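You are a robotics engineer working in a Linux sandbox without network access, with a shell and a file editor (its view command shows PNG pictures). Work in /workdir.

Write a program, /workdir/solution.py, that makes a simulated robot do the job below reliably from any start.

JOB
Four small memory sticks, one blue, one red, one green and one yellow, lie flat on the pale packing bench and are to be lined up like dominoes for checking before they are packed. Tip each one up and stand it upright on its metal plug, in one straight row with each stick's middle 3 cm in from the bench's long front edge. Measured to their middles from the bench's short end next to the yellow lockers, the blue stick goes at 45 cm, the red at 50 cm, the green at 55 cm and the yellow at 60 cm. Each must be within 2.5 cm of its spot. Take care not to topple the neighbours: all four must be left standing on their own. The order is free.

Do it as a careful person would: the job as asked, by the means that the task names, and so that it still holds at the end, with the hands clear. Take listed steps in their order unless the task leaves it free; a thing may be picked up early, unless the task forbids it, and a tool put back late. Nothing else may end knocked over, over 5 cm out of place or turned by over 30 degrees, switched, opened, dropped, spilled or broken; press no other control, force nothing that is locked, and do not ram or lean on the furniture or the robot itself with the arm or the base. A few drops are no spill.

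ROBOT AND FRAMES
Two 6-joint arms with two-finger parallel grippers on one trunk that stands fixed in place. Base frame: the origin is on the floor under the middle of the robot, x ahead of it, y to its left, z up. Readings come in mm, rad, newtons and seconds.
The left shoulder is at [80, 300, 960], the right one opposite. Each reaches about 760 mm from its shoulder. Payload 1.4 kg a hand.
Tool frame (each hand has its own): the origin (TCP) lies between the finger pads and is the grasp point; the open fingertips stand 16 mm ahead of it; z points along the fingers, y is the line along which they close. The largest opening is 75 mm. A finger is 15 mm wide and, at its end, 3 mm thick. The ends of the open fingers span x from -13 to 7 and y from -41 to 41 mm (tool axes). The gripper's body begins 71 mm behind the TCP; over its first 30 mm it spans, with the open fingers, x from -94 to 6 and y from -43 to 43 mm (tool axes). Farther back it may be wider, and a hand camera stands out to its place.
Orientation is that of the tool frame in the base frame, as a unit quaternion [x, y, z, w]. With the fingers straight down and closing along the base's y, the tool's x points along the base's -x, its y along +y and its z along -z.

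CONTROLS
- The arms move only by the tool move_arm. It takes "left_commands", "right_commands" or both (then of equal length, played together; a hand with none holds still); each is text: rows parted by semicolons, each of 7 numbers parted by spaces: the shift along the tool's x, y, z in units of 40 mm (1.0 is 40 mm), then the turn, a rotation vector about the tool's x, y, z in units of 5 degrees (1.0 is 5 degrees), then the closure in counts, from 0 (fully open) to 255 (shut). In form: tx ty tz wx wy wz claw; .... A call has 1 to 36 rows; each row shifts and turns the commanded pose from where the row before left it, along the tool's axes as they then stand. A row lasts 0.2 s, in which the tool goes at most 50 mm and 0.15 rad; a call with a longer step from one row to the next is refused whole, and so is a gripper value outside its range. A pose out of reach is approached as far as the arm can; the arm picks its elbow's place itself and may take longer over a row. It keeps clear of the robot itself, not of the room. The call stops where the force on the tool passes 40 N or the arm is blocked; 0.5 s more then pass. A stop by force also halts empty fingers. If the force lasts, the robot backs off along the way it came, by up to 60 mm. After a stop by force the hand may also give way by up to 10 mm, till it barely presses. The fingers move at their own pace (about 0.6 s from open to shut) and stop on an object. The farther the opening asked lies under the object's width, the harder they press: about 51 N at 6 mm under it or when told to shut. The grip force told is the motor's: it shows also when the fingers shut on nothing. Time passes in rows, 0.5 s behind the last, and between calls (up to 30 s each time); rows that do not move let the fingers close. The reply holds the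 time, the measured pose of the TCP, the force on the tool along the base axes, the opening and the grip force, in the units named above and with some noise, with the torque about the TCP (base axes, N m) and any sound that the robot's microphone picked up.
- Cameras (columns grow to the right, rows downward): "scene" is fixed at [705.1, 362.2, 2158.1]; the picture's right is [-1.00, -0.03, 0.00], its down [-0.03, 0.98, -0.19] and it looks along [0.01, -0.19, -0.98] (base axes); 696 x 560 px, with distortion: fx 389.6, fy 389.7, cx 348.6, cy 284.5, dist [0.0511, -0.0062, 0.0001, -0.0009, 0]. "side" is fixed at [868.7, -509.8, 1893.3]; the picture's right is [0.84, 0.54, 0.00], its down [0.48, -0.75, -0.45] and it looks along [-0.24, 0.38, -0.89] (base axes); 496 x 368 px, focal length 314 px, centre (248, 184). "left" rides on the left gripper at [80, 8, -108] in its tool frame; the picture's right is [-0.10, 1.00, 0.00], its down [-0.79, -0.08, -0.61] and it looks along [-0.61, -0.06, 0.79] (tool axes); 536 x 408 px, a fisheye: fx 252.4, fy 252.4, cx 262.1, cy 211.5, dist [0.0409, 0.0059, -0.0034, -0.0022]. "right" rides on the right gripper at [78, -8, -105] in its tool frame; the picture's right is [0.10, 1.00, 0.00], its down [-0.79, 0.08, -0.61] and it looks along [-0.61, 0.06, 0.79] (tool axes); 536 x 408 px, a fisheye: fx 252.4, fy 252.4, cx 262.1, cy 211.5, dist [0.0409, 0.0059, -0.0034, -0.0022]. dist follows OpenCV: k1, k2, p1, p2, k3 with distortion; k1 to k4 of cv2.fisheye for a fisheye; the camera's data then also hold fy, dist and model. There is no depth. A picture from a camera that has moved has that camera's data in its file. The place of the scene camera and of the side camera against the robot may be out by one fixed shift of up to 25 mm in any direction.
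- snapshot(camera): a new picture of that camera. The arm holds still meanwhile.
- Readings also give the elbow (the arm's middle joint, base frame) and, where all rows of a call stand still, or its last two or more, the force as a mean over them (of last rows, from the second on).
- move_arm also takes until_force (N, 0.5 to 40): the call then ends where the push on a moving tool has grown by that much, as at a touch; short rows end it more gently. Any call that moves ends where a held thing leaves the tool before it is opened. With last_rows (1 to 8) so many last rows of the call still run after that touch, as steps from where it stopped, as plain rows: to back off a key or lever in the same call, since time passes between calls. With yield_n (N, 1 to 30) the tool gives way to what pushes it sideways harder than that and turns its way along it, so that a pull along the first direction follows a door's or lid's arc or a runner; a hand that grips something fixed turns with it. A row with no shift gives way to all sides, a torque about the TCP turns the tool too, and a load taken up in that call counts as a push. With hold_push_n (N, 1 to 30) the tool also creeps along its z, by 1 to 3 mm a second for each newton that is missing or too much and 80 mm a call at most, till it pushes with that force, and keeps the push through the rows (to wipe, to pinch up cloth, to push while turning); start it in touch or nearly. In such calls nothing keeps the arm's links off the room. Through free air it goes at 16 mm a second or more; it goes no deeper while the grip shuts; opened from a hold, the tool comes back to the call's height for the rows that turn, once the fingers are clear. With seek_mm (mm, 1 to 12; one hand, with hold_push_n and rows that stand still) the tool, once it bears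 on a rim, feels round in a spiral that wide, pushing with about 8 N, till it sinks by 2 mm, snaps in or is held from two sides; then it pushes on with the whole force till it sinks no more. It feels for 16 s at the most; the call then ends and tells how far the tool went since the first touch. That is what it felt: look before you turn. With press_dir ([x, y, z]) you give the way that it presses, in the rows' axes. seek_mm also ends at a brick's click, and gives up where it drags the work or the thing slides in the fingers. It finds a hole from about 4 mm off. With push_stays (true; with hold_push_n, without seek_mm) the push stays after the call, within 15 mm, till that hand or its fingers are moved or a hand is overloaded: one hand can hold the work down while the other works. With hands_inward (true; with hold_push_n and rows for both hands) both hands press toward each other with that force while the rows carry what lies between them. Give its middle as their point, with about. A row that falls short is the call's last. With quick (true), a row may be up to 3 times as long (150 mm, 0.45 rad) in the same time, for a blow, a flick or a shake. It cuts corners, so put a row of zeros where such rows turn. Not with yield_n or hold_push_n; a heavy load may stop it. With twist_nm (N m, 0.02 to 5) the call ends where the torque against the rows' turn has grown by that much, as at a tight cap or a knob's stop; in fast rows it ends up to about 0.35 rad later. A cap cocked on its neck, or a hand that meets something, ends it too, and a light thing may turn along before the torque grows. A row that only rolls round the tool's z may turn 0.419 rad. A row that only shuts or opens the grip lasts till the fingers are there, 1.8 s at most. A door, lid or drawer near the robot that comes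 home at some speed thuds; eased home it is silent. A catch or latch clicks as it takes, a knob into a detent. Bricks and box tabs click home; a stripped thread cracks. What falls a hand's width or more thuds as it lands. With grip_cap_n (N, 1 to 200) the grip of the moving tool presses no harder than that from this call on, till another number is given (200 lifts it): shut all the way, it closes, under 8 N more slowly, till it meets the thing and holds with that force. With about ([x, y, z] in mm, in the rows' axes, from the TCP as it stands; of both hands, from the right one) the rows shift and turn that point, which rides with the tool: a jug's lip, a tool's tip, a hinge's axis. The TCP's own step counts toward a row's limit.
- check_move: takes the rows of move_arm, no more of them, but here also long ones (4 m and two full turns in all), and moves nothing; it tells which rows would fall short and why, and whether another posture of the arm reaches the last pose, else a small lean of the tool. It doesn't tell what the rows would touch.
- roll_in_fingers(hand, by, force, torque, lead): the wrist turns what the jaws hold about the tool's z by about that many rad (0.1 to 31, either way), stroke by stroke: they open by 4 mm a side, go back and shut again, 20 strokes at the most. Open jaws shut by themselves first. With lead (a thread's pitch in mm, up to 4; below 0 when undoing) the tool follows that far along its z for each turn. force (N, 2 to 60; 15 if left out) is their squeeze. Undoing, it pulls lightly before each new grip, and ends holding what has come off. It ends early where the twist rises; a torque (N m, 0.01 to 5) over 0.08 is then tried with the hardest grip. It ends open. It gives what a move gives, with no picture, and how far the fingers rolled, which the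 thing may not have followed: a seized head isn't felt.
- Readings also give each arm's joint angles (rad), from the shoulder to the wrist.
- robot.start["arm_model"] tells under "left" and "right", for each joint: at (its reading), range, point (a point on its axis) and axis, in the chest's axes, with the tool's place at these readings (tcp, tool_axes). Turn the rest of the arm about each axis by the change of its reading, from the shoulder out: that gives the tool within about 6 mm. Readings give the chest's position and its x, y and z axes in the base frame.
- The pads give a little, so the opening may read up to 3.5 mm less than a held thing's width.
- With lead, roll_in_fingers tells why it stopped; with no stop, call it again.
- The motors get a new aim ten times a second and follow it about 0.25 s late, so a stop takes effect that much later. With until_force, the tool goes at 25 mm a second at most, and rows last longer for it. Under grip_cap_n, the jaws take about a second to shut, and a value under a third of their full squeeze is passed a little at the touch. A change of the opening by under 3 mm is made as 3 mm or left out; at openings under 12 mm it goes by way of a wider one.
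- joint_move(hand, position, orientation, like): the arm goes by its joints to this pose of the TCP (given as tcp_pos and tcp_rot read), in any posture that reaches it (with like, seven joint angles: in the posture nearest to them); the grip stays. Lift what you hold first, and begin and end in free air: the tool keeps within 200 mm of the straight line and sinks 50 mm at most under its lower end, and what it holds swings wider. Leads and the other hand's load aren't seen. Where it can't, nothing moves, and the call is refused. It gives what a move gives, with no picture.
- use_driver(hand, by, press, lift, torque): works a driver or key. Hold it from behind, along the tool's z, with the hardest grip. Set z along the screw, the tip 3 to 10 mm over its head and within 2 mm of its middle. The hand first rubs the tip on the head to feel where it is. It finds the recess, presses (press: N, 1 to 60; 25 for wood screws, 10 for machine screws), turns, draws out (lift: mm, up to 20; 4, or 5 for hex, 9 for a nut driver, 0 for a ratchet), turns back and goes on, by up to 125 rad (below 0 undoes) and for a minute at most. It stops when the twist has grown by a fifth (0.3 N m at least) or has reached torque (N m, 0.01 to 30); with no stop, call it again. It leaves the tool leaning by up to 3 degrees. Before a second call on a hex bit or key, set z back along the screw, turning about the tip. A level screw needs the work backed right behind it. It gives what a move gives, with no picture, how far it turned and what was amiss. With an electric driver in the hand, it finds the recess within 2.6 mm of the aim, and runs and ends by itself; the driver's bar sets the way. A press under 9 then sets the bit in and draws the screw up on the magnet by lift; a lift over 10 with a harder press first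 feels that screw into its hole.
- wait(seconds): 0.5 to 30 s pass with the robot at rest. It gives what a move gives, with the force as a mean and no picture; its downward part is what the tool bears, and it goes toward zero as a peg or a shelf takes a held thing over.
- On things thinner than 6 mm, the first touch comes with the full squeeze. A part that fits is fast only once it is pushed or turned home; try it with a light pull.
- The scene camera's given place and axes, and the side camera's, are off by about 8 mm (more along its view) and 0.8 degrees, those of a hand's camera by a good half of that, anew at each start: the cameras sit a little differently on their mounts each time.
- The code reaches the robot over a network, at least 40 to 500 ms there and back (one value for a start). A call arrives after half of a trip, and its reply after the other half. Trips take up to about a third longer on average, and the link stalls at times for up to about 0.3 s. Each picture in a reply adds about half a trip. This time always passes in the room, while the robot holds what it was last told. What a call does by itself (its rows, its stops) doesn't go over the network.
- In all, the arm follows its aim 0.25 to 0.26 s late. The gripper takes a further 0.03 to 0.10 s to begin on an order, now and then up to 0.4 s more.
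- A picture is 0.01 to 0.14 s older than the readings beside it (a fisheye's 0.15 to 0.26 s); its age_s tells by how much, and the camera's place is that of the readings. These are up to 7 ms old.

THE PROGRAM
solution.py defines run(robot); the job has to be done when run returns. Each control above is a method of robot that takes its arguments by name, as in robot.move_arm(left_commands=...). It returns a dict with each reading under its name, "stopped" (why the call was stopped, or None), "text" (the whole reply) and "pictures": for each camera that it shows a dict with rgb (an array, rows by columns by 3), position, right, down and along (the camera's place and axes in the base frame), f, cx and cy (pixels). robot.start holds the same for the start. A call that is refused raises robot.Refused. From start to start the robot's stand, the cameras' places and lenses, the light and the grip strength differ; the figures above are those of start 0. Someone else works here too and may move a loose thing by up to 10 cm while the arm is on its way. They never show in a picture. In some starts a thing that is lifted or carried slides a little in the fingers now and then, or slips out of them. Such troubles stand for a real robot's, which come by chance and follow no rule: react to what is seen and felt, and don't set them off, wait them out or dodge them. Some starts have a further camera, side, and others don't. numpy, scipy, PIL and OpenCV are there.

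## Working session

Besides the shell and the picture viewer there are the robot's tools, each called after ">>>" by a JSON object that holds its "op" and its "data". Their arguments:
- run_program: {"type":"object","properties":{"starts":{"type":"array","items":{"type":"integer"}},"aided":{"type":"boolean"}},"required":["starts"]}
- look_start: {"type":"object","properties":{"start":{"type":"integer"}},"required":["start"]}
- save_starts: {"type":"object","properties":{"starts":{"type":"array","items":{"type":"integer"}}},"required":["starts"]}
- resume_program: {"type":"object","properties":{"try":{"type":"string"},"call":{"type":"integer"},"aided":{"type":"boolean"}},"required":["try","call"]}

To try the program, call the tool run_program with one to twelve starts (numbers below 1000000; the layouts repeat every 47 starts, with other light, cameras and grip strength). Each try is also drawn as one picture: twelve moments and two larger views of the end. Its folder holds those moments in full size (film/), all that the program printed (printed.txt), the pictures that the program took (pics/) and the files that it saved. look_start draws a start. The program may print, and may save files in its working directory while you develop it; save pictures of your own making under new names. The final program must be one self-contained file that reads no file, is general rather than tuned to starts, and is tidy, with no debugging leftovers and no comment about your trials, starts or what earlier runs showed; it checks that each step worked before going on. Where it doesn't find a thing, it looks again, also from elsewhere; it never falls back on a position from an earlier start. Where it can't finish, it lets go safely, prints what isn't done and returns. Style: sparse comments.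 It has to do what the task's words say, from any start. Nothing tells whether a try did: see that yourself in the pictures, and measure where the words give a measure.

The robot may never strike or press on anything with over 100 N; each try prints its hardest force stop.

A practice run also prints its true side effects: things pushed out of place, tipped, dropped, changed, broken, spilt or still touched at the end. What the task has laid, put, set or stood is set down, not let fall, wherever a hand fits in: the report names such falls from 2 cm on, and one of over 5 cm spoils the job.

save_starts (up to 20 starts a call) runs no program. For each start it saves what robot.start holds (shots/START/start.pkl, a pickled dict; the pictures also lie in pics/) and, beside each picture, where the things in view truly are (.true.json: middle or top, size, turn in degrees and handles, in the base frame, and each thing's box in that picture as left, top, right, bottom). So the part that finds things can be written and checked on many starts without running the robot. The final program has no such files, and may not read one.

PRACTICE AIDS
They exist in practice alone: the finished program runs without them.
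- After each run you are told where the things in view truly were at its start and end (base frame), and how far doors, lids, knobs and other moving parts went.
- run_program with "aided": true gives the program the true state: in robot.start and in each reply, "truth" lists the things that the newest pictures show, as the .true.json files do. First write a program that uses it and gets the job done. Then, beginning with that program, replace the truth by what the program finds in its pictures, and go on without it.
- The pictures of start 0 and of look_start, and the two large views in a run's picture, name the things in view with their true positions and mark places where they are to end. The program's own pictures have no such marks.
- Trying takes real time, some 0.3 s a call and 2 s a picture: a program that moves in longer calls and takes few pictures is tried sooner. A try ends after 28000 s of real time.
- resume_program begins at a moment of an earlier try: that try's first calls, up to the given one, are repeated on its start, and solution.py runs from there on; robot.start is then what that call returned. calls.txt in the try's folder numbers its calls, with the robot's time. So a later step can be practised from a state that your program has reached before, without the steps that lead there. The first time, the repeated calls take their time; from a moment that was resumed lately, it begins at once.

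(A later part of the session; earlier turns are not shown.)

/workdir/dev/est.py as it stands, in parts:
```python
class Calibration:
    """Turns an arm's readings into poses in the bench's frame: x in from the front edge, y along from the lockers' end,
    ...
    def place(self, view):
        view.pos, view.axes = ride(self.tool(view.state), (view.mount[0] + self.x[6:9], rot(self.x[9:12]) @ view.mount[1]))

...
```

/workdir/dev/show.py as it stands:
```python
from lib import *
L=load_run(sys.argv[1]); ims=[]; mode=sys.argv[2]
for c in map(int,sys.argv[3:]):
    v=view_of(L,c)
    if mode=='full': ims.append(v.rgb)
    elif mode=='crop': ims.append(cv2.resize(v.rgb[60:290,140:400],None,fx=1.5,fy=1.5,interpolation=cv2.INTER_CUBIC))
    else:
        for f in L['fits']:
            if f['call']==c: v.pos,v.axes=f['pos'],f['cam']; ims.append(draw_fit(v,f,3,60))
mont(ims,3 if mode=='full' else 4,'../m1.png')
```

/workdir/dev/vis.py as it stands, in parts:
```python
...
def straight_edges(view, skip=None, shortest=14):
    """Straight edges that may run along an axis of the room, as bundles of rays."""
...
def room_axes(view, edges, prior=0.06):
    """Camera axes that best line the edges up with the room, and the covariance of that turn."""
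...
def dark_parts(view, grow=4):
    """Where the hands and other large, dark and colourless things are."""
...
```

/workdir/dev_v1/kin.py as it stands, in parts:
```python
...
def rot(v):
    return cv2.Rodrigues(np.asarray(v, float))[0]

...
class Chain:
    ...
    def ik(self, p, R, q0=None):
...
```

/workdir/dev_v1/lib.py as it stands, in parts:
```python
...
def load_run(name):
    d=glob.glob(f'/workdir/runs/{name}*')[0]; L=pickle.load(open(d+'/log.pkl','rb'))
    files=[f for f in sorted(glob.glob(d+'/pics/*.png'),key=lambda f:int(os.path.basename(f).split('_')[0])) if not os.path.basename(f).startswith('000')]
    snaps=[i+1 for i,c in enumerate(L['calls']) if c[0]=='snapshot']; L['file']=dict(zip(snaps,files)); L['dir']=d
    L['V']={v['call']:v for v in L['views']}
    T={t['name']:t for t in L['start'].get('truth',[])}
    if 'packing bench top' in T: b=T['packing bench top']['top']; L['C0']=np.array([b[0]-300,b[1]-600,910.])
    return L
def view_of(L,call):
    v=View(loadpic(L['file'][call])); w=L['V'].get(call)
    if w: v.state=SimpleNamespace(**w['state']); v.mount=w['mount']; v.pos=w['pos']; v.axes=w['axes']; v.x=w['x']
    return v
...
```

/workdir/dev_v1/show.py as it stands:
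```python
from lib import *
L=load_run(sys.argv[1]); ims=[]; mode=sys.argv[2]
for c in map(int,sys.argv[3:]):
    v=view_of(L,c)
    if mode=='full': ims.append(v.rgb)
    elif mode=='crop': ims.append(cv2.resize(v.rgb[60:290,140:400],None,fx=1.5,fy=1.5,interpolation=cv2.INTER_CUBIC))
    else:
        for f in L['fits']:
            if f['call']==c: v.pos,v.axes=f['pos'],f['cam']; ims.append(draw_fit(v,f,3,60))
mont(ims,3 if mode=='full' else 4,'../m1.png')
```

>>> {"op": "run_program", "data": {"starts": [0,1,2], "aided": true}}

```text
start 0: the program ran to its end; ended at 392 s after 324 calls; force stops 0; side effects: none; picture: runs/010_start0/film.png
truly, at the start (base frame, mm): yellow memory stick middle [534.0, -151.0, 914.0], turned 110.0 degrees; packing bench top top [780.0, 200.0, 910.0], turned 90.0 degrees; green memory stick middle [534.0, -201.0, 914.0], turned 110.0 degrees; red memory stick middle [534.0, -251.0, 914.0], turned 110.0 degrees; blue memory stick middle [534.0, -301.0, 914.0], turned 110.0 degrees; marker pen middle [600.0, 450.0, 919.0], turned 90.0 degrees; packing list middle [650.0, 650.0, 910.0], its own corners [[761.0, 585.0, 910.0], [748.0, 733.0, 910.0], [539.0, 715.0, 911.0], [552.0, 567.0, 911.0]], 100% lying open
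truly, at the end (base frame, mm): yellow memory stick middle [512.0, 192.0, 936.0], turned -179.0 degrees; packing bench top top [780.0, 200.0, 910.0], turned 90.0 degrees; green memory stick middle [510.0, 130.0, 936.0], turned 178.0 degrees; red memory stick middle [512.0, 84.0, 936.0], turned 178.0 degrees; blue memory stick middle [510.0, 38.0, 936.0], turned 180.0 degrees; marker pen middle [600.0, 450.0, 919.0], turned 90.0 degrees

start 1: the program ran to its end; ended at 34 s after 14 calls; force stops 1, the hardest at 40 N; side effects: none; picture: runs/010_start1/film.png
truly, at the start (base frame, mm): yellow memory stick middle [584.0, -101.0, 914.0], turned 110.0 degrees; packing bench top top [830.0, 250.0, 910.0], turned 90.0 degrees; green memory stick middle [584.0, -151.0, 914.0], turned 110.0 degrees; red memory stick middle [584.0, -201.0, 914.0], turned 110.0 degrees; blue memory stick middle [584.0, -251.0, 914.0], turned 110.0 degrees; marker pen middle [650.0, 500.0, 919.0], turned 90.0 degrees
truly, at the end (base frame, mm): yellow memory stick middle [584.0, -101.0, 914.0], turned 110.0 degrees; packing bench top top [830.0, 250.0, 910.0], turned 90.0 degrees; green memory stick middle [584.0, -151.0, 914.0], turned 110.0 degrees; red memory stick middle [584.0, -201.0, 914.0], turned 110.0 degrees; blue memory stick middle [584.0, -251.0, 914.0], turned 110.0 degrees; tape dispenser middle [950.0, 180.0, 946.0], turned -110.0 degrees; marker pen middle [650.0, 500.0, 919.0], turned 90.0 degrees
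14 STOPPED stopped in row 23 (left hand): the force on the tool passed its limit at 40 N (the readings are from after the stop); the commanded pose is now the measured one
ile "solution.py", line 656, in follow
    self.send(aims)
    ~~~~~~~~~^^^^^^
  File "solution.py", line 645, in send
    raise Trouble(f"the {self.name} arm was held up ({reply['stopped'] or 'out of reach'})")
<run_path>.Trouble: the left arm was held up (stopped in row 23 (left hand): the force on the tool passed its limit at 40 N (the readings are from after the stop); the commanded pose is now the measured one)

start 2: the program ran to its end; ended at 122 s after 82 calls; force stops 0; side effects: none; picture: runs/010_start2/film.png
truly, at the start (base frame, mm): yellow memory stick middle [534.0, -101.0, 914.0], turned 110.0 degrees; packing bench top top [780.0, 250.0, 910.0], turned 90.0 degrees; green memory stick middle [534.0, -151.0, 914.0], turned 110.0 degrees; red memory stick middle [534.0, -201.0, 914.0], turned 110.0 degrees; blue memory stick middle [534.0, -251.0, 914.0], turned 110.0 degrees; marker pen middle [600.0, 500.0, 919.0], turned 90.0 degrees
truly, at the end (base frame, mm): yellow memory stick middle [514.0, 235.0, 936.0], turned 179.0 degrees; packing bench top top [780.0, 250.0, 910.0], turned 90.0 degrees; green memory stick middle [529.0, -100.0, 914.0], turned 108.0 degrees; red memory stick middle [534.0, -201.0, 914.0], turned 110.0 degrees; blue memory stick middle [534.0, -251.0, 914.0], turned 110.0 degrees; marker pen middle [600.0, 500.0, 919.0], turned 90.0 degrees
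 File "solution.py", line 1156, in run
    Job(robot).run()
    ~~~~~~~~~~~~~~^^
  File "solution.py", line 1141, in run
    self.bring(todo[0])
    ~~~~~~~~~~^^^^^^^^^
  File "solution.py", line 1113, in bring
    self.lay_better(colour)
    ~~~~~~~~~~~~~~~^^^^^^^^
  File "solution.py", line 968, in lay_better
    raise Lost(f"the {colour} stick lies out of reach")
<run_path>.Lost: the green stick lies out of reach
```

```bash
cd /workdir; cat runs/010_start1/notes.txt | cut -c1-220; echo; tail -50 runs/010_start2/notes.txt | cut -c1-200; cd dev; python show.py 010_start1 full 5 7 11 13
```

```text
1    right go [ 399.4 -301.3 1069.6] miss [-1.2 -0.4 -0.4] [-0.   0.1  0.1] tries -1
2    left go [ 397.5  298.  1069.6] miss [-1.1 -1.5 -0.4] [-0.2 -0.  -0.1] tries -1
3    right go [ 428.8 -242.3 1066.7] miss [-0.6 -1.  -2.9] [0.  0.6 0. ] tries -1
5   yellow lies [ 595.2 -103.4    7. ] yaw 199.9
5   green lies [ 599.6 -150.9    4.3] yaw 199.6
5   red lies [ 599.1 -200.7    4.6] yaw 199.8
5   blue lies [ 601.5 -250.3    3.1] yaw 200.0
5   yellow lies [ 54.7 249.2   7. ] yaw 199.9
5   green lies [ 59.1 201.7   4.3] yaw 199.6
5   red lies [ 58.6 151.9   4.6] yaw 199.8
5   blue lies [ 61.  102.3   3.1] yaw 200.0
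5   travel right way 0 needed 15
6    right go [ 27.4 170.   93.4] miss [-2.7  0.  -1.4] [-0.2  0.4 -0.2] tries -1
7   look right rims [True, True] moved [-5.7  0.4 -1.1]
7   yellow lies [ 59.2 253.    5.3] yaw 199.9
7   green lies [ 58.9 203.    5.5] yaw 200.0
7   red lies [ 59.7 153.4   5.1] yaw 200.1
7   blue lies [ 60.5 103.4   4.3] yaw 200.0
7   travel right way 0 needed 15
8    right go [-18.   61.7 110.2] miss [ 2.   1.6 -0. ] [-0.  -0.7  0. ] tries -1
8   travel left way 0 needed 15
9    left go [  0.8 560.3 159. ] miss [ 0.8  0.3 -1. ] [0.1 0.1 0. ] tries -1
11   look left rims [True, False] moved [-34.5  -1.5 -35.7]
11   travel left way 0 needed 15
12    left go [-71.2 403.  -29. ] miss [ -88.4   89.2 -148. ] [14.9 19.8  8.9] tries -1
13   look left rims [False, False] moved [0. 0. 0.]
13   travel left way 1 needed 4
14 STOPPED stopped in row 23 (left hand): the force on the tool passed its limit at 40 N (the readings are from after the stop); the commanded pose is now the measured one
14 Traceback (most recent call last):
  File "solution.py", line 1190, in run
    _run(Spy(robot))
    ~~~~^^^^^^^^^^^^
  File "solution.py", line 1156, in run
    Job(robot).run()
    ~~~~~~~~~~~~~~^^
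  File "solution.py", line 1134, in run
    self.survey()
    ~~~~~~~~~~~^^
  File "solution.py", line 887, in survey
    self.travel(arm, over(*place))
    ~~~~~~~~~~~^^^^^^^^^^^^^^^^^^^
  File "solution.py", line 821, in travel
    arm.go(*way, close=close)
    ~~~~~~^^^^^^^^^^^^^^^^^^^
  File "solution.py", line 667, in go
    self.follow(readings, step)
    ~~~~~~~~~~~^^^^^^^^^^^^^^^^
  File "solution.py", line 656, in follow
    self.send(aims)
    ~~~~~~~~~^^^^^^
  File "solution.py", line 645, in send
    raise Trouble(f"the {self.name} arm was held up ({reply['stopped'] or 'out of reach'})")
<run_path>.Trouble: the left arm was held up (stopped in row 23 (left hand): the force on the tool passed its limit at 40 N (the readings are from after the stop); the commanded pose is now the measured one)

14 calib [ 0.4  0.1 -2.4 -2.8  0.7 -1.1] [-1.4 -1.   2.8] [-551.9  351.6 -914.3] res [0.3 0.6 0.8 0.9] drag [ -3.8 -10.7 -10.7   2.   -6.5  -5.3   3.3  12.6   2.1   9.9   5.7   4.4]
14 calib [ 0.3  0.6  0.8  0.4 -1.7 -2.9] [-4.2  0.1  2.5] [-591.3  351.6 -953.9] res [ 0.8  2.2  6.7 15.8] drag [  27.9  132.4  -11.4   68.4 -115.1  -10.9   37.   156.6    0.3   79.9 -103.4   -1.1]

66    down [ 30.9 601.2  28.5] behind 0.5 [-1.2  0.6  1.2]
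67    left go [ 32.5 601.3  44.7] miss [1.5 0.2 2.6] [-0.2 -0.4  0. ] tries -1
67    down [ 32.  601.4  28.7] behind 2.6 [ 3.6 -0.5  2.2]
68    left go [ 34.4 600.7  44.4] miss [ 3.3 -0.4  4.3] [-0.2 -0.9  0. ] tries -1
68    down [ 34.  600.8  28.4] behind 4.4 [-1.3  0.9  3.6]
69    left go [ 35.  600.4  44.4] miss [ 3.9 -0.7  6.3] [-0.3 -1.3 -0. ] tries -1
69    down [ 34.7 600.5  28.4] behind 6.4 [-3.1  0.9  2.2]
70    left go [ 35.4 601.5  44.8] miss [0.4 1.  1.4] [ 0.  -0.1  0.3] tries -1
71    moving [-0.3  0.9  0.4]
73   look left rims [True, False] moved [0.1 0.1 0.4]
73   yellow near: (array([ 0.1,  0.5, -0.4]), array([ 0.1, -0.1,  0.6]), 90, 0.94)
73   held [-16.1   0.4   0.6] width 8.0
73   tilt [-0.7 -2.5 -0.5] at [ 35.9 601.6  -3. ]
73   tilt [-0.7 -2.5 -0.5] at [ 35.9 601.6  -3. ]
75    left go [ -9.5 602.2  83.5] miss [2.1 0.8 1.8] [ 0.1 -0.5  0. ] tries -1
76    moving [ 0.1 -0.4 -0.6]
78   look left rims [True, False] moved [ 0. -0.  0.]
78   yellow near: (array([ 2.1, -0.7,  1. ]), array([1.8, 0.1, 0.3]), 103, 1.0)
78   yellow stands [ 34.5 600.6  -1.1]
78 == ['green', 'red', 'blue']
78   travel left way 0 needed 15
79    left go [-25.2 472.1  98.2] miss [  4.6  22.1 -11.6] [1.4 2.  4.8] tries -1
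79   travel right way 0 needed 15
80    right go [ 18.  189.3  61.7] miss [-0.3  0.4  0.6] [-0.1  0.1  0.2] tries -1
81   look right rims [True, True] moved [ 0.  0. -0.]
81   green lies [ 55.2 252.9   3.6] yaw 197.8
81   grasp off [-38.5 -48.9 -45.2]
81   red lies [ 60.2 152.1   3.9] yaw 199.8
81   blue lies [ 59.4 102.1   4.4] yaw 199.9
82    right go [ 19.2 191.1  95.1] miss [1.4 1.3 3. ] [ 0.1 -0.2  0.1] tries -1
82 == ['green', 'red', 'blue']
82 Traceback (most recent call last):
  File "solution.py", line 1190, in run
    _run(Spy(robot))
    ~~~~^^^^^^^^^^^^
  File "solution.py", line 1156, in run
    Job(robot).run()
    ~~~~~~~~~~~~~~^^
  File "solution.py", line 1141, in run
    self.bring(todo[0])
    ~~~~~~~~~~^^^^^^^^^
  File "solution.py", line 1113, in bring
    self.lay_better(colour)
    ~~~~~~~~~~~~~~~^^^^^^^^
  File "solution.py", line 968, in lay_better
    raise Lost(f"the {colour} stick lies out of reach")
<run_path>.Lost: the green stick lies out of reach

82 calib [ 0.1 -0.4  1.7 -1.6  0.2 -1.4] [-1.5 -0.5 -1.5] [-481.3  353.5 -905.3] res [0.4 0.6 1.1 2. ] drag [ -3.5 -12.  -24.8  -2.8  -5.4  -5.3   2.7  16.7  -1.8  11.6   5.5   4.7]
82 calib [-0.3  0.5  0.1 -1.2 -0.8  1. ] [-2.   6.3 -0.6] [-483.9  367.7 -909. ] res [0.5 1.1 1.7 4. ] drag [ 21.  -11.3 -10.  -14.  -38.8 -19.5  30.8  11.    4.3  -5.5 -25.4  -7.1]
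```

View /workdir/m1.png

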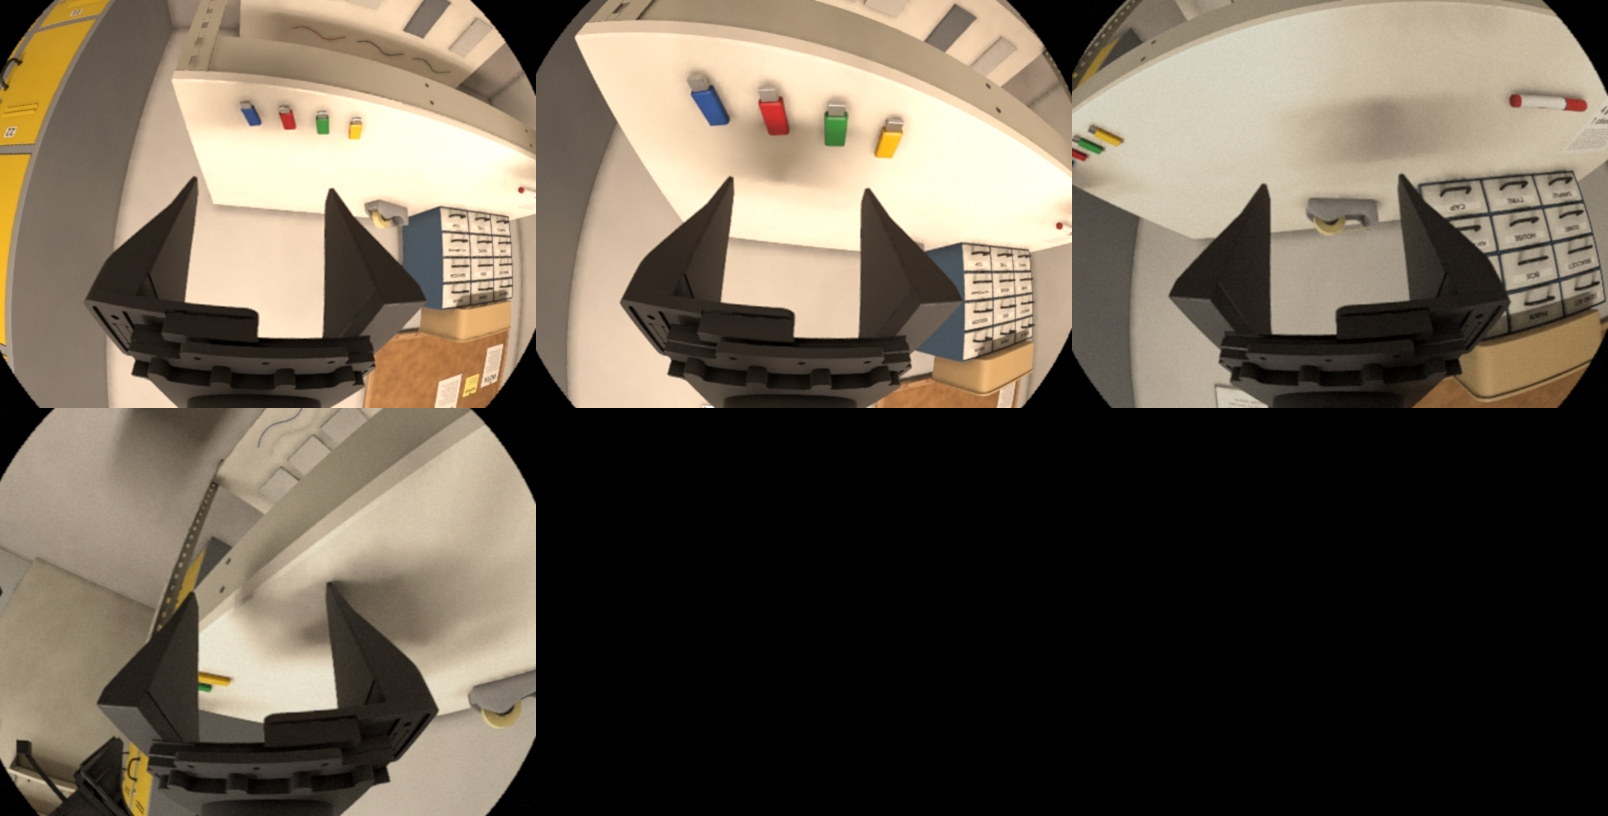

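```bash
cd /workdir/dev; python - <<'EOF'
from lib import *
L=load_run('010_start1')
n,kw,r=L['calls'][11]; print(r['text'][:700]); 
ch=Chain(L['start'],'left'); r0=L['calls'][9][2]
aim=(np.array(r0['left_tcp_pos'],float),Rot.from_quat(r0['left_tcp_rot']).as_matrix()); q=np.array(r0['left_joint angles'])[J]
for row in kw['left_commands'].split(';'):
    v=np.array(row.split(),float); aim=(aim[0]+aim[1]@v[:3]*40,aim[1]@rot(np.radians(v[3:6]*5))); q,m=ch.ik(*aim,q); print(aim[0],q,round(m,1))
v=view_of(L,11); v.x=None
c=Calibration(); c.x=L['V'][11]['x'].copy(); c.x[12:]=[-551.9,351.6,-914.3]; c.place(v); v.edges=straight_edges(v,dark_parts(v)); v.axes,_=room_axes(v,v.edges); print(v.pos)
for e in v.edges:
    way=v.axes@e['rays'].mean(0)
    if e['axis']==1 and e.get('fits') and way[2]<-.1:
        p=v.pos-way*v.pos[2]/way[2]
        if abs(p[0])<90: print(p,e['count'])
L=load_run('010_start2'); print(L['calls'][78][2]['text'][:500])
EOF
```

```text
time_s: 28.0
left_tcp_pos: [529.8, 67.6, 932.7]
left_tcp_rot: [0.366, 0.912, -0.113, 0.149]
left_force: [-5.0, 8.4, 18.0]
left_wrist_torque: [0.21, -1.36, 0.47]
left_gripper_width: 75.0
left_grip_force: 0.0
left_joint angles: [0.417, 1.108, 0.0, 0.316, 1.405, 1.358, -0.312]
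left_elbow: [294.0, 196.0, 1078.1]
right_tcp_pos: [514.2, -290.8, 1007.4]
right_tcp_rot: [0.011, 0.964, 0.006, 0.264]
right_force: [4.6, 1.2, 1.2]
right_wrist_torque: [-0.04, -0.03, -0.05]
right_gripper_width: 75.0
right_grip_force: 0.0
right_joint angles: [0.017, 0.387, 0.0, 1.297, 0.925, 1.574, 0.04]
right_elbow: [179.9, -298.0, 1204.1]
left joints allow a turn about the tool's z of: [1.745, -2.443]
chest position: [-0.
[ 554.52  205.22 1073.04] [0.21 0.69 0.57 1.28 1.68 0.16] 0.0
[ 555.51  198.79 1072.87] [0.22 0.7  0.55 1.28 1.67 0.14] 0.0
[ 558.44  188.14 1073.19] [0.24 0.73 0.5  1.3  1.65 0.12] 0.0
[ 562.38  173.81 1073.62] [0.26 0.79 0.39 1.33 1.62 0.09] 0.0
[ 564.08  157.25 1061.92] [0.28 0.89 0.25 1.39 1.59 0.05] 0.6
[ 561.59  139.95 1038.1 ] [0.3  0.93 0.25 1.4  1.55 0.01] 0.7
[ 555.54  122.78 1011.42] [ 0.33  0.99  0.25  1.42  1.51 -0.04] 0.8
[544.79 107.25 983.08] [ 0.35  1.04  0.25  1.44  1.47 -0.09] 0.9
[527.61  95.13 954.13] [ 0.38  1.09  0.25  1.49  1.42 -0.14] 1.0
[514.92  82.92 930.16] [ 0.4   1.14  0.25  1.52  1.38 -0.18] 0.5
[507.43  70.52 910.67] [ 0.42  1.18  0.25  1.52  1.34 -0.23] 0.6
[500.25  60.33 893.98] [ 0.43  1.22  0.25  1.52  1.3  -0.26] 0.6
[493.98  52.44 880.58] [ 0.45  1.25  0.25  1.52  1.27 -0.3 ] 0.6
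[489.12  46.85 870.81] [ 0.45  1.27  0.25  1.52  1.25 -0.32] 0.6
[486.05  43.53 864.87] [ 0.46  1.29  0.25  1.52  1.24 -0.33] 0.6
[485.    42.43 862.88] [ 0.46  1.29  0.25  1.52  1.23 -0.34] 0.6
[-130.9   556.96  194.5 ]
[ 73.44 798.79   0.  ] 39
[-44.03 291.01   0.  ] 59
[-44.02 342.24   0.  ] 30
[-43.97 364.55   0.  ] 15
[-63.18 351.55   0.  ] 97
[-80.7  361.57   0.  ] 25
[-63.1 421.6   0. ] 50
[-43.89 721.08   0.  ] 26
[-38.19 701.54   0.  ] 80
[-38.31 453.43   0.  ] 361
[-44.02 470.82   0.  ] 198
[ 70.45 854.54   0.  ] 14
[ 64.37 792.43   0.  ] 48
[-81.14 387.75   0.  ] 14
[-63.02 469.75   0.  ] 30
time_s: 116.1
left_tcp_pos: [455.6, 106.9, 1008.3]
left_tcp_rot: [0.241, 0.866, -0.105, 0.425]
left_force: [-3.0, 6.8, -3.6]
left_wrist_torque: [-0.72, 0.05, 0.11]
left_gripper_width: 32.5
left_grip_force: 2.2
left_joint angles: [0.44, 0.031, 0.0, 1.909, 0.297, 1.513, -0.073]
left_elbow: [86.1, 288.1, 1224.0]
right_tcp_pos: [508.9, 106.4, 1029.6]
right_tcp_rot: [-0.541, 0.707, 0.288, 0.353]
right_force: [-2.1, -5.3, -0.8]
right_wrist_torque: [0.58, -0.09, 0.16]
right_gripper_width: 41.9
right_gr
```

```bash
cd /workdir; grep -v " go \| down \|travel" runs/010_start0/notes.txt | cut -c1-170 | sed 's/array//g' | head -150
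```

```text
5   yellow lies [ 538.1 -150.1    7.1] yaw 200.1
5   green lies [ 539.8 -198.7    6. ] yaw 200.0
5   red lies [ 543.3 -247.8    3.3] yaw 199.8
5   blue lies [ 544.1 -297.6    2.8] yaw 199.9
5   yellow lies [ 55.3 248.8   7.1] yaw 200.1
5   green lies [ 57.  200.2   6. ] yaw 200.0
5   red lies [ 60.5 151.1   3.3] yaw 199.8
5   blue lies [ 61.3 101.2   2.8] yaw 199.9
7   look right rims [True, True] moved [-2.  -0.4 -0.6]
7   yellow lies [ 59.8 250.7   4.7] yaw 199.8
7   green lies [ 58.7 200.5   5.3] yaw 199.9
7   red lies [ 59.6 151.3   4.6] yaw 199.9
7   blue lies [ 60.1 101.6   4. ] yaw 199.9
11   look left rims [True, False] moved [8.4 0.3 4.5]
13   look left rims [True, True] moved [ 12.7  -1.8 -14.2]
13   yellow lies [ 59.7 257.2   6.8] yaw 200.2
13   green lies [ 62.2 203.    4.1] yaw 200.2
13   red lies [ 62.2 152.    3.7] yaw 200.3
13   blue lies [63.8 96.   1.5] yaw 200.6
15   look left rims [True, False] moved [ 0.1 -0.   0.1]
15 == ['yellow', 'green', 'red', 'blue']
18   look right rims [True, True] moved [ 1.4 -1.2  0.6]
18   yellow lies [ 59.9 252.1   4.3] yaw 199.7
18   grasp off [-26.7  -3.9 -42.3]
21   look right rims [True, True] moved [-1.2  1.2 -0.4]
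21   yellow lies [ 60.1 252.5   4.3] yaw 199.9
21   grasp off [ -2.5   1.1 -12.9]
23   look right rims [True, True] moved [ 1.2 -0.8  0.4]
23   yellow lies [ 60.  251.1   4.2] yaw 200.2
23   grasp off [ 1.5  0.3 -2.2]
26   look right rims [True, True] moved [-1.6  0.7 -0.3]
26   yellow lies [ 60.7 253.    4.3] yaw 200.3
26   grasp off [-0.9  0.1 -0.2]
27   width 17.1 held [-7.6 -0.  20.6]
28 == ['yellow', 'green', 'red', 'blue']
28   meeting [ 60 290  38] [-0.6 -0.6 -0.5] ease 12.4
30    moving [ 0.3 -0.5  0.8]
32   look right rims [True, False] moved [-0.2 -0.1 -0. ]
34   look left rims [True, True] moved [-2.6  0.6 -0.2]
34   yellow near: (([ 1.2, -1.7, -1.3]), ([ 0.1, -1.7,  0. ]), 71, 0.84)
34   grasp off [-0.9  2.3 49.4]
36   look left rims [True, True] moved [1.3 0.4 0.1]
36   yellow near: (([2.7, 4.8, 1.3]), ([-0.1,  0.7, -0. ]), 69, 0.71)
36   grasp off [ 0.1 -4.4 28.4]
38   look left rims [True, True] moved [-0.4  0.  -0.3]
38   yellow near: (([-0.4,  0.1,  0.2]), ([-0.5,  0.4,  0.2]), 95, 0.83)
38   grasp off [-0.4 -0.7  1. ]
39   width 8.1 held [ 9.3 -0.  13.8]
41 == ['yellow', 'green', 'red', 'blue']
42    moving [0.7 0.4 0.2]
44   look left rims [True, True] moved [0.2 0.  0. ]
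44   yellow near: (([-0.4, -0.3,  0.1]), ([0.6, 0. , 0.9]), 87, 0.91)
44   held [-15.8  -4.   -0.1] width 8.1
49    moving [-0.1 -0.1 -0.8]
51    moving [-0.1  0.3 -0.7]
53   look left rims [True, False] moved [ 0.5 -0.1  0.5]
53   yellow near: (([ 0.8,  0.9, -0.1]), ([-0.1, -0.1,  0.7]), 89, 0.96)
53   held [-16.6  -4.6  -0. ] width 8.1
54   look right rims [True, False] moved [ 1.  -0.1 -0. ]
54   yellow near: (([-6.3, -5.3,  2.8]), ([-0. ,  0. , -1.3]), 50, 0.82)
57    moving [-0.5 -0.8  0. ]
59   look left rims [True, False] moved [ 0.1 -0.1  0.5]
59   yellow near: (([-0.2, -0.1,  0.2]), ([-0.1,  0. ,  0.8]), 93, 0.97)
59   held [-16.4  -4.7  -0.2] width 8.1
59   tilt [ 0.1 -0.8  0.3] at [ 30.  600.4   7.9]
71   look left rims [True, False] moved [-1.7  0.5 -3.5]
71   yellow near: (([ 0.2, -0.5, -0.3]), ([-0.1, -0. ,  0.9]), 91, 0.96)
71   held [-16.7  -3.9   0. ] width 8.1
71   tilt [-0.4 -3.6  0.6] at [ 34.2 600.1  -8.4]
71   tilt [-0.4 -3.6  0.6] at [ 34.2 600.1  -8.4]
74   look left rims [True, False] moved [ 1.2 -0.8  3.5]
74   yellow near: (([6.1, 2.1, 0.6]), ([-0.6, -0.1,  0.1]), 103, 1.0)
74   yellow stands [ 36.  599.2  -4.1]
74 == ['green', 'red', 'blue']
77    moving [-0.7  0.2  0.2]
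79    moving [-0.7  0.2  0.2]
81   look right rims [True, True] moved [ 0.3  0.4 -0. ]
81   green lies [ 60.5 201.9   3.2] yaw 199.9
81   grasp off [-28.   -0.6 -44.7]
83   look right rims [True, True] moved [ 0.3 -1.   0.2]
83   green lies [ 59.5 202.6   4.2] yaw 199.9
83   grasp off [ -0.1  -2.5 -12.8]
85   look right rims [True, True] moved [0.1 0.1 0. ]
85   green lies [ 60.  202.7   3.9] yaw 200.3
85   grasp off [-0.8  0.2 -0.2]
86   width 17.1 held [-7.6  0.  20.5]
87 == ['green', 'red', 'blue']
87   meeting [ 60 290  38] [-0.6 -0.6 -0.5] ease 12.4
89   look right rims [True, False] moved [1.8 0.5 0.3]
91   look left rims [True, True] moved [-1.4 -0.2  0.1]
91   green near: (([ 0.5, -2.5, -3.7]), ([ 0.1, -0.9,  0.1]), 73, 0.86)
91   grasp off [-6.3 13.8 46.2]
96   look left rims [True, True] moved [ 0.2  0.1 -0.2]
96   green near: (([0. , 1.4, 0.4]), ([ 0.1,  0.3, -0.1]), 90, 0.89)
96   grasp off [-5.1  2.3 19.8]
101   look left rims [True, True] moved [ 0.1  0.  -0.1]
101   green near: (([ 0.2, -0.9, -0.4]), ([ 0. , -0. ,  0.1]), 102, 0.92)
101   grasp off [-1.4  6.2 -2.1]
106   look left rims [True, True] moved [ 0.2  0.  -0. ]
106   green near: (([ 0.3,  0.3, -0.2]), ([ 0. , -0.2,  0.1]), 99, 0.9)
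106   grasp off [-1.8  5.6 -1.2]
111   look left rims [True, True] moved [-0.   0.  -0.1]
111   green near: (([ 0.3, -0.3,  0.4]), ([ 0. ,  0.1, -0. ]), 101, 0.93)
111   grasp off [-3.   2.8 -2.4]
112   width 8.1 held [ 6.7 -0.  10.5]
114 == ['green', 'red', 'blue']
115   look left rims [True, True] moved [ 0.2  0.  -0.1]
115   green near: (([ 0.5, -0.6,  0.5]), ([-0. ,  0.1, -0.2]), 78, 0.93)
115   held [-12.4  -3.   -0.5] width 8.1
119   look left rims [True, False] moved [0.2 0.1 0.3]
119   green near: (([ 1. ,  0.6, -0.5]), ([ 0.7, -0. , -0.2]), 80, 0.96)
119   held [-13.5  -3.7   0.1] width 8.1
120   look right rims [True, False] moved [-0.2  0.   0.1]
120   green near: (([-2.8, -3.2, -4.2]), ([0., 0., 3.]), 42, 0.86)
125   look left rims [True, False] moved [ 0. -0.  0.]
125   green near: (([-0.3,  0.2,  0.4]), ([ 0. , -0.1,  0.8]), 80, 0.94)
125   held [-13.3  -3.   -0.3] width 8.1
125   tilt [-0.7 -1.2 -1. ] at [ 31.  545.2   9.5]
136   look left rims [True, False] moved [0.2 0.1 0.4]
136   green near: (([-0.3, -1. ,  0.2]), ([-0.1, -0.1,  0.8]), 76, 0.9)
136   held [-13.1  -1.9  -0.4] width 8.1
136   tilt [-2.3 -3.4 -2.9] at [ 32.8 535.   -2.4]
136   tilt [-2.3 -3.4 -2.9] at [ 32.8 535.   -2.4]
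139   look left rims [True, False] moved [-0.1  0.  -0.2]
139   green near: (([2.3, 0.7, 0.7]), ([3.5, 0.9, 0.1]), 103, 1.0)
139   green stands [ 32.9 534.4  -1.4]
139 == ['red', 'blue']
142   look right rims [True, True] moved [ 0.7  2.6 -0.1]
142   red lies [ 60.4 152.1   3.4] yaw 199.4
142   grasp off [-27.5   2.5 -41. ]
144   look right rims [True, True] moved [-0.7 -2.6  0.1]
144   red lies [ 60.1 152.8   4.4] yaw 199.9
144   grasp off [ -2.7  -3.8 -11.5]
146    moving [0.1 0.6 0.3]
148   look right rims [True, True] moved [-0.1 -0.4  0. ]
148   red lies [ 59.6 152.7   4.5] yaw 200.1
148   grasp off [ 1.2 -0.  -0.5]
149   width 17.1 held [-5.8  0.  19.7]
150 == ['red', 'blue']
150   meeting [ 60 290  38] [-0.6 -0.6 -0.5] ease 12.4
152    moving [ 0.2 -0.6 -0.6]
154   look right rims [True, False] moved [-1.3 -0.4 -0.2]
156   look left rims [True, True] moved [-0.2 -0.1  0.1]
156   red near: (([-0. ,  0.6, -2.4]), ([-0. , -0.9,  0. ]), 80, 0.94)
156   grasp off [-1.2  7.4 51.5]
161   look left rims [True, True] moved [ 0.1 -0.   0.2]
161   red near: (([1.1, 0.4, 0.5]), ([0. , 0.3, 0.1]), 96, 0.96)
161   grasp off [ 0.3  1.5 23.4]
166   look left rims [True, True] moved [ 0.2  0.  -0. ]
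166   red near: (([-0.1, -0.6,  0.2]), ([ 0.2, -0.1,  0.1]), 114, 0.99)
```

```bash
cd /workdir; grep " down \|TROUBLE\|stands\|calib" runs/010_start0/notes.txt | cut -c1-200; grep " down " runs/010_start2/notes.txt; cd dev; python show.py 010_start0 fit 34 36 38 44 53 54 120 74
```

```text
60    down [ 28.  601.8  34. ] behind -3.8 [-0.9  0.   0.8]
61    down [ 29.3 600.7  35.3] behind -0.5 [-1.2  1.7  1. ]
62    down [ 29.6 601.2  33.1] behind -0.7 [-0.8 -0.1  1. ]
63    down [ 30.2 600.6  30.5] behind -1.3 [-1.4  1.  -0.3]
64    down [ 30.6 600.3  31. ] behind 1.2 [ 2.3 -0.5  1.4]
65    down [ 29.8 601.1  27.4] behind -0.4 [-1.3 -0.5  1.4]
66    down [ 30.8 600.7  27. ] behind 1.1 [1.  0.4 2.9]
67    down [ 31.3 600.5  26.9] behind 3.0 [ 0.8 -0.9  3.1]
68    down [ 33.7 600.2  26.4] behind 4.5 [-0.8  0.5  3.6]
69    down [ 35.3 598.8  26.8] behind 6.9 [0.6 0.8 3.2]
74   yellow stands [ 36.  599.2  -4.1]
126    down [ 30.2 539.8  39.5] behind 0.1 [ 4.2 -1.3  2.5]
127    down [ 30.3 541.7  37.2] behind -0.2 [ 1.4 -1.4  1.7]
128    down [ 31.3 540.9  37.4] behind 2.0 [0.4 0.  1.8]
129    down [ 31.6 540.2  36. ] behind 2.6 [-0.4 -0.3  1.9]
130    down [ 31.1 540.3  32.1] behind 0.7 [0.1 0.3 1.1]
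131    down [ 30.3 541.   29.3] behind -0.0 [ 0.3 -0.8  2.4]
132    down [ 31.  541.2  28.3] behind 0.9 [ 0.1 -0.4  1.6]
133    down [ 31.2 540.1  28.2] behind 2.7 [-0.8  1.   1.7]
134    down [ 33.7 540.   28.1] behind 4.6 [ 0.8 -0.4  3. ]
139   green stands [ 32.9 534.4  -1.4]
183    down [ 29.8 494.5  36.4] behind -1.4 [ 0.7 -0.1  0.7]
184    down [ 30.3 495.9  36.5] behind 0.7 [ 1.6 -0.3  0.5]
185    down [ 31.1 494.8  33.3] behind -0.5 [-0.9  0.3  1.1]
186    down [ 30.3 495.6  31.1] behind -0.8 [ 2.3 -1.8  0.3]
187    down [ 31.9 493.7  31.2] behind 1.3 [ 1.2 -0.3  1.7]
188    down [ 32.4 493.3  29.8] behind 1.9 [-0.7  0.8  1.1]
189    down [ 33.4 493.7  29.6] behind 3.7 [-3.5  2.8  0.4]
190    down [ 33.6 492.8  29.4] behind 5.5 [-5.3  3.1  0.1]
195   red stands [ 33.8 489.7  -0.3]
310    down [ 27.4 447.6  34.8] behind -1.2 [-0.2 -0.7  0.7]
311    down [ 28.  448.2  34. ] behind 0.0 [ 0.5 -2.1  1. ]
312    down [ 27.7 447.5  31.7] behind -0.4 [-1.4 -0.1  1.3]
313    down [ 28.6 447.7  30.7] behind 0.6 [-1.2 -0.1  1.6]
314    down [ 29.9 445.6  30.4] behind 2.3 [-1.6  1.1  1.5]
315    down [ 31.2 446.6  30. ] behind 3.9 [-1.2 -0.5  2.2]
316    down [ 31.9 445.2  29.9] behind 5.8 [-2.2  1.1  1.6]
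321   blue stands [ 32.3 444.   -0. ]
324   yellow stands [ 34.6 601.8  -0.6]
324   green stands [ 33.3 539.5  -0.6]
324   red stands [ 35.8 492.8  -0.7]
324   blue stands [ 33.6 447.3  -0.2]
324 calib [-0.2 -0.6  0.6 -1.9 -0.2 -0.4] [  8.5  -1.9 -11.9] [-486.6  402.2 -909. ] res [0.3 0.7 1.2 2.7] drag [ -1.8 -17.2  -4.6  -7.   -5.7  -3.2   3.6   7.2   9.1   7.2   6.2   6.4]
324 calib [-0.   0.6  0.5  0.1 -2.1  0.4] [-0.2 -2.6  7.1] [-475.6  415.2 -907.3] res [0.6 1.2 2.  7.7] drag [ -0.5 -10.9 -13.6   3.2  -8.6  -7.9   7.2  13.5  -0.3  13.9  -0.9   5.5]
61    down [ 30.1 601.2  37.6] behind -0.4 [-0.6  0.3  1.4]
62    down [ 31.1 601.5  37.1] behind 1.1 [-4.6  1.4 -0.7]
63    down [ 31.5 602.3  34.2] behind 0.2 [1.9 0.6 2.4]
64    down [ 31.1 600.8  33.2] behind 1.2 [-1.7  2.2  0.3]
65    down [ 31.2 602.1  31.2] behind 1.2 [ 0.7 -0.7  2.4]
66    down [ 30.9 601.2  28.5] behind 0.5 [-1.2  0.6  1.2]
67    down [ 32.  601.4  28.7] behind 2.6 [ 3.6 -0.5  2.2]
68    down [ 34.  600.8  28.4] behind 4.4 [-1.3  0.9  3.6]
69    down [ 34.7 600.5  28.4] behind 6.4 [-3.1  0.9  2.2]
```

View /workdir/m1.png

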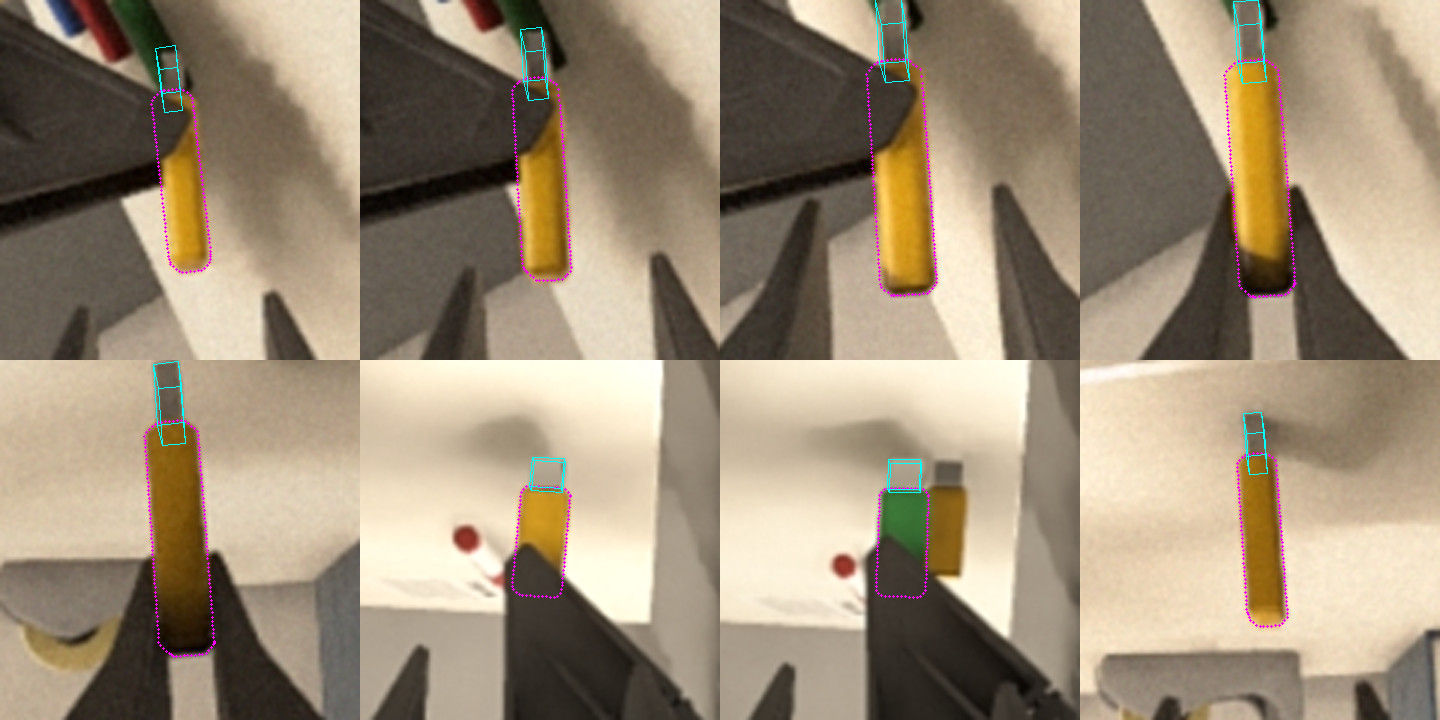

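```bash
cd /workdir; awk '$1>=195 && $1<=310' runs/010_start0/notes.txt | grep -v "look\|moving" | cut -c1-150 | sed 's/array//g'
```

```text
195   red near: (([ 0.5, -0.5,  1.3]), ([ 3.3, -0.3, -0.1]), 103, 1.0)
195   red stands [ 33.8 489.7  -0.3]
195 == ['blue']
195   travel left way 0 needed 15
196    left go [-32.4 449.4 111.2] miss [-2.4 -0.6  1.1] [-0.2 -0.1 -0.6] tries -1
196   travel right way 0 needed 15
197    right go [19.  86.  59.6] miss [-0.6 -0.9  0.1] [-0.   0.   0.2] tries -1
198   blue lies [ 59.4 102.5   3.8] yaw 199.4
198   grasp off [-26.    0.3 -43. ]
199    right go [43.1 96.2 30.6] miss [-0.7 -0.7 -0.3] [-0.   0.2  0.1] tries 0
200   blue lies [ 59.5 102.9   4.2] yaw 199.9
200   grasp off [ -1.5  -2.5 -13. ]
201    right go [44.5 96.9 18.7] miss [ 0.6 -0.3  1.4] [ 0.1 -0.2  0.1] tries 0
203    right go [43.8 96.2 57.6] miss [-0.9 -0.1 -1.1] [ 0.   0.1 -0.1] tries -1
203 == ['blue']
203   travel right way 0 needed 15
204    right go [ 18.8  78.6 107.8] miss [-1.2 -1.4 -2.1] [-0.1  0.4 -0.2] tries -1
207   blue lies [ 58.5 101.    5. ] yaw 199.6
207   travel right way 0 needed 15
208    right go [18.6 86.6 61.8] miss [0.6 0.1 1.3] [-0.1  0.  -0. ] tries -1
209   blue lies [ 60.  103.3   3.4] yaw 199.7
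209   grasp off [-27.5  -0.2 -45.3]
210    right go [45.1 96.6 31. ] miss [ 0.7 -1.1  0.5] [-0.3 -0.  -0.1] tries 0
211   blue lies [ 60.2 103.5   3.6] yaw 200.0
211   grasp off [ -0.7  -2.6 -14.3]
212    right go [45.2 97.9 17.9] miss [0.5 0.  1.1] [-0.  -0.3  0. ] tries 0
214    right go [43.6 97.7 57.5] miss [-1.3 -0.2 -0.4] [ 0.1  0.5 -0.1] tries -1
214 == ['blue']
214   travel right way 0 needed 15
215    right go [ 17.5  78.7 107. ] miss [-2.5 -1.3 -2.9] [-0.2  0.7 -0.1] tries -1
220   blue lies [ 57.9 100.5   5.3] yaw 199.6
220   travel right way 0 needed 15
221    right go [17.3 85.2 61.7] miss [ 0.  -0.9  0.8] [ 0.1 -0.2  0. ] tries -1
226   blue lies [ 59.6 103.3   3.7] yaw 199.6
226   grasp off [-28.1  -0.6 -44.4]
227    right go [44.  96.9 30.6] miss [ 0.1 -0.9 -0.2] [0.  0.1 0.1] tries 0
228   blue lies [ 59.7 103.6   4.2] yaw 200.0
228   grasp off [ -1.3  -2.7 -13.3]
229    right go [44.6 98.2 17.9] miss [0.5 0.2 0.6] [-0.2 -0.1 -0. ] tries 0
231    right go [45.2 97.6 56.5] miss [ 0.7  0.  -1.4] [0.1 0.  0. ] tries -1
231 == ['blue']
231   travel right way 0 needed 15
232    right go [ 20.2  80.4 107.2] miss [ 0.2  0.4 -2.8] [0.  0.3 0.1] tries -1
233   blue lies [58.5 99.9  5.1] yaw 199.6
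233   travel right way 0 needed 15
234    right go [18.9 86.8 59.9] miss [ 0.9  1.3 -0.7] [ 0.  -0.2  0. ] tries -1
237   blue lies [ 60.  103.7   3.8] yaw 199.7
237   grasp off [-27.5  -0.9 -42.2]
238    right go [44.1 97.9 30.4] miss [-0.3 -0.2 -0.5] [0.1 0.3 0.3] tries 0
239   blue lies [ 60.2 104.    4. ] yaw 200.1
239   grasp off [ -1.4  -2.2 -13.3]
240    right go [44.5 98.  17.5] miss [-0.2 -0.4  0.5] [-0.1  0.1  0.2] tries 0
242    right go [44.8 97.2 56.7] miss [ 0.4 -0.6 -0.8] [-0.   0.2 -0. ] tries -1
242 == ['blue']
242   travel right way 0 needed 15
243    right go [ 19.8  80.1 110.5] miss [-0.2  0.1  0.5] [ 0.2 -0.4  0.2] tries -1
244   blue lies [ 58.2 100.1   4.9] yaw 199.5
244   travel right way 0 needed 15
245    right go [18.6 87.3 60.5] miss [1.  1.6 0.1] [ 0.1 -0.2  0.1] tries -1
246   blue lies [ 59.6 103.3   3.6] yaw 199.8
246   grasp off [-26.2   0.2 -43.6]
247    right go [43.3 96.9 29.4] miss [-0.7 -0.8 -1.4] [-0.   0.3 -0.2] tries 0
248   blue lies [ 60.2 103.8   4.1] yaw 200.0
248   grasp off [ -2.8  -2.  -12.2]
249    right go [44.2 97.8 17.5] miss [-0.4 -0.3  0.3] [ 0.1  0.  -0.1] tries 0
251    right go [44.1 97.1 56.1] miss [-0.3 -0.3 -1.4] [-0.1  0.  -0. ] tries -1
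251 == ['blue']
251   travel right way 0 needed 15
252    right go [ 18.7  78.6 107.2] miss [-1.3 -1.4 -2.8] [ 0.1  0.4 -0.4] tries -1
253   blue lies [ 58.4 100.2   4.8] yaw 199.4
253   travel right way 0 needed 15
254    right go [19.2 86.3 60.4] miss [1.3 0.5 0. ] [ 0.1 -0.1  0.2] tries -1
255   blue lies [ 60.1 103.2   3.1] yaw 199.9
255   grasp off [-26.7  -0.3 -44.2]
256    right go [44.1 97.5 30.5] miss [-0.5 -0.2  0.3] [-0.1  0.2  0.1] tries 0
261   blue lies [ 59.7 103.9   4.3] yaw 200.0
261   grasp off [ -1.3  -1.9 -13.1]
262    right go [43.7 99.  18.2] miss [-0.5  0.7  0.7] [ 0.1  0.3 -0. ] tries 0
264    right go [44.5 98.6 56.8] miss [ 0.6 -0.1 -1.3] [0.  0.5 0. ] tries -1
264 == ['blue']
264   travel right way 0 needed 15
265    right go [ 19.2  79.7 109.6] miss [-0.8 -0.3 -0.4] [-0.1  0.3 -0.1] tries -1
266   blue lies [ 57.5 100.3   4.2] yaw 199.5
266   travel right way 0 needed 15
267    right go [16.9 85.7 59.3] miss [-0.  -0.3 -0.4] [0.  0.2 0.1] tries -1
272   blue lies [ 61.1 103.9   3.4] yaw 199.7
272   grasp off [-30.    0.3 -42.5]
273    right go [45.2 98.3 30.4] miss [-0.3 -0.  -0.1] [-0.2  0.4 -0.1] tries 0
274   blue lies [ 60.5 104.    4.2] yaw 200.1
274   grasp off [ -1.2  -2.1 -13. ]
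275    right go [45.6 99.  17.4] miss [0.6 0.6 0.1] [-0.  -0.   0.4] tries 0
276   blue lies [ 60.6 103.8   3.8] yaw 199.9
276   grasp off [ 1.3  0.5 -0.6]
277   width 17.1 held [-5.6 -0.  19.8]
278    right go [46.8 98.5 37.2] miss [-0.  -0.2 -2.3] [-0.   0.1  0. ] tries -1
278 == ['blue']
278   meeting [ 60 290  38] [-0.6 -0.6 -0.5] ease 12.4
278   travel right way 0 needed 15
279    right go [ 46.4 273.4  41.8] miss [-0.9 -1.2 -1. ] [-0.3  0.4 -0. ] tries 0
280   travel left way 0 needed 15
281    left go [ 57.8 345.4  68.4] miss [-0.2 -0.7  4.4] [-0.4 -0.5 -0.3] tries -1
282   blue near: (([ 1. , -0.4, -1.5]), ([-0.1, -0.8,  0. ]), 80, 0.94)
282   grasp off [ 1.9  6.6 51.3]
284    left go [ 61.1 321.6  49.3] miss [-1.   0.3 -1.7] [-0.2  0.1 -0.2] tries 1
285   blue near: (([ 1.5,  0.6, -0.1]), ([ 0.4,  0.1, -0.1]), 89, 0.9)
285   grasp off [ 0.1 -1.2 23.3]
289    left go [ 64.4 300.6  39.8] miss [-1.1 -0.5 -2. ] [-0.2  0.  -0.4] tries 2
290   blue near: (([ 0.7, -1. ,  1.6]), ([ 0. ,  0.1, -0.1]), 106, 0.94)
290   grasp off [-0.9 -3.3 -1.3]
294    left go [ 63.5 300.2  42.9] miss [-0.5 -0.5 -0.1] [-0.2 -0.  -0.4] tries 2
295   blue near: (([ 0.1, -0.7, -0.2]), ([ 0.1, -0.1,  0.1]), 109, 0.96)
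295   grasp off [ 0.2  0.3 -0.8]
296   width 8.1 held [ 9.9 -0.  12.1]
298    right go [ 18.4 236.6  68.6] miss [1.1 0.2 0.4] [-0.3 -0.4  0.2] tries -1
298 == ['blue']
299   blue near: (([0.1, 0.1, 0.7]), ([0., 0., 1.]), 91, 0.94)
299   held [-15.6  -2.6  -0.7] width 8.1
299   travel right way 0 needed 15
300    right go [ 29.8 189.9 108.1] miss [-0.3 -0.1 -1.8] [-0.1  0.2  0.1] tries -1
300   travel left way 3 needed 14
301    left go [ 40.8 448.4  64.2] miss [-1.5 -2.3  0.7] [ 0.   0.3 -0.9] tries -1
301   travel right way 0 needed 15
302    right go [ 21.6 320.4 120.8] miss [1.6 0.4 0.7] [-0.2 -0.3  0.1] tries -1
303   blue near: (([-0.1,  0.7, -0.4]), ([ 0.6, -0.2,  0.7]), 87, 0.95)
303   held [-15.5  -3.1  -0.3] width 8.1
304   blue near: (([ 1.5, -0.8, -8.5]), ([-0. ,  0. , -0.8]), 44, 0.83)
308    left go [ 25.5 449.2  53.7] miss [-1.1 -1.1 -1.7] [-0.   0.4 -0.5] tries 2
309   blue near: (([ 0. , -0.3,  0.1]), ([-0.1,  0. ,  1.1]), 88, 0.95)
309   held [-15.5  -2.7  -0.3] width 8.1
309   tilt [ 0.  -0.7 -0.5] at [ 28.6 449.1   6.1]
310    left go [ 24.6 448.   50.4] miss [-1.  -1.5 -1.2] [-0.   0.3 -0.5] tries -1
310    down [ 27.4 447.6  34.8] behind -1.2 [-0.2 -0.7  0.7]
```

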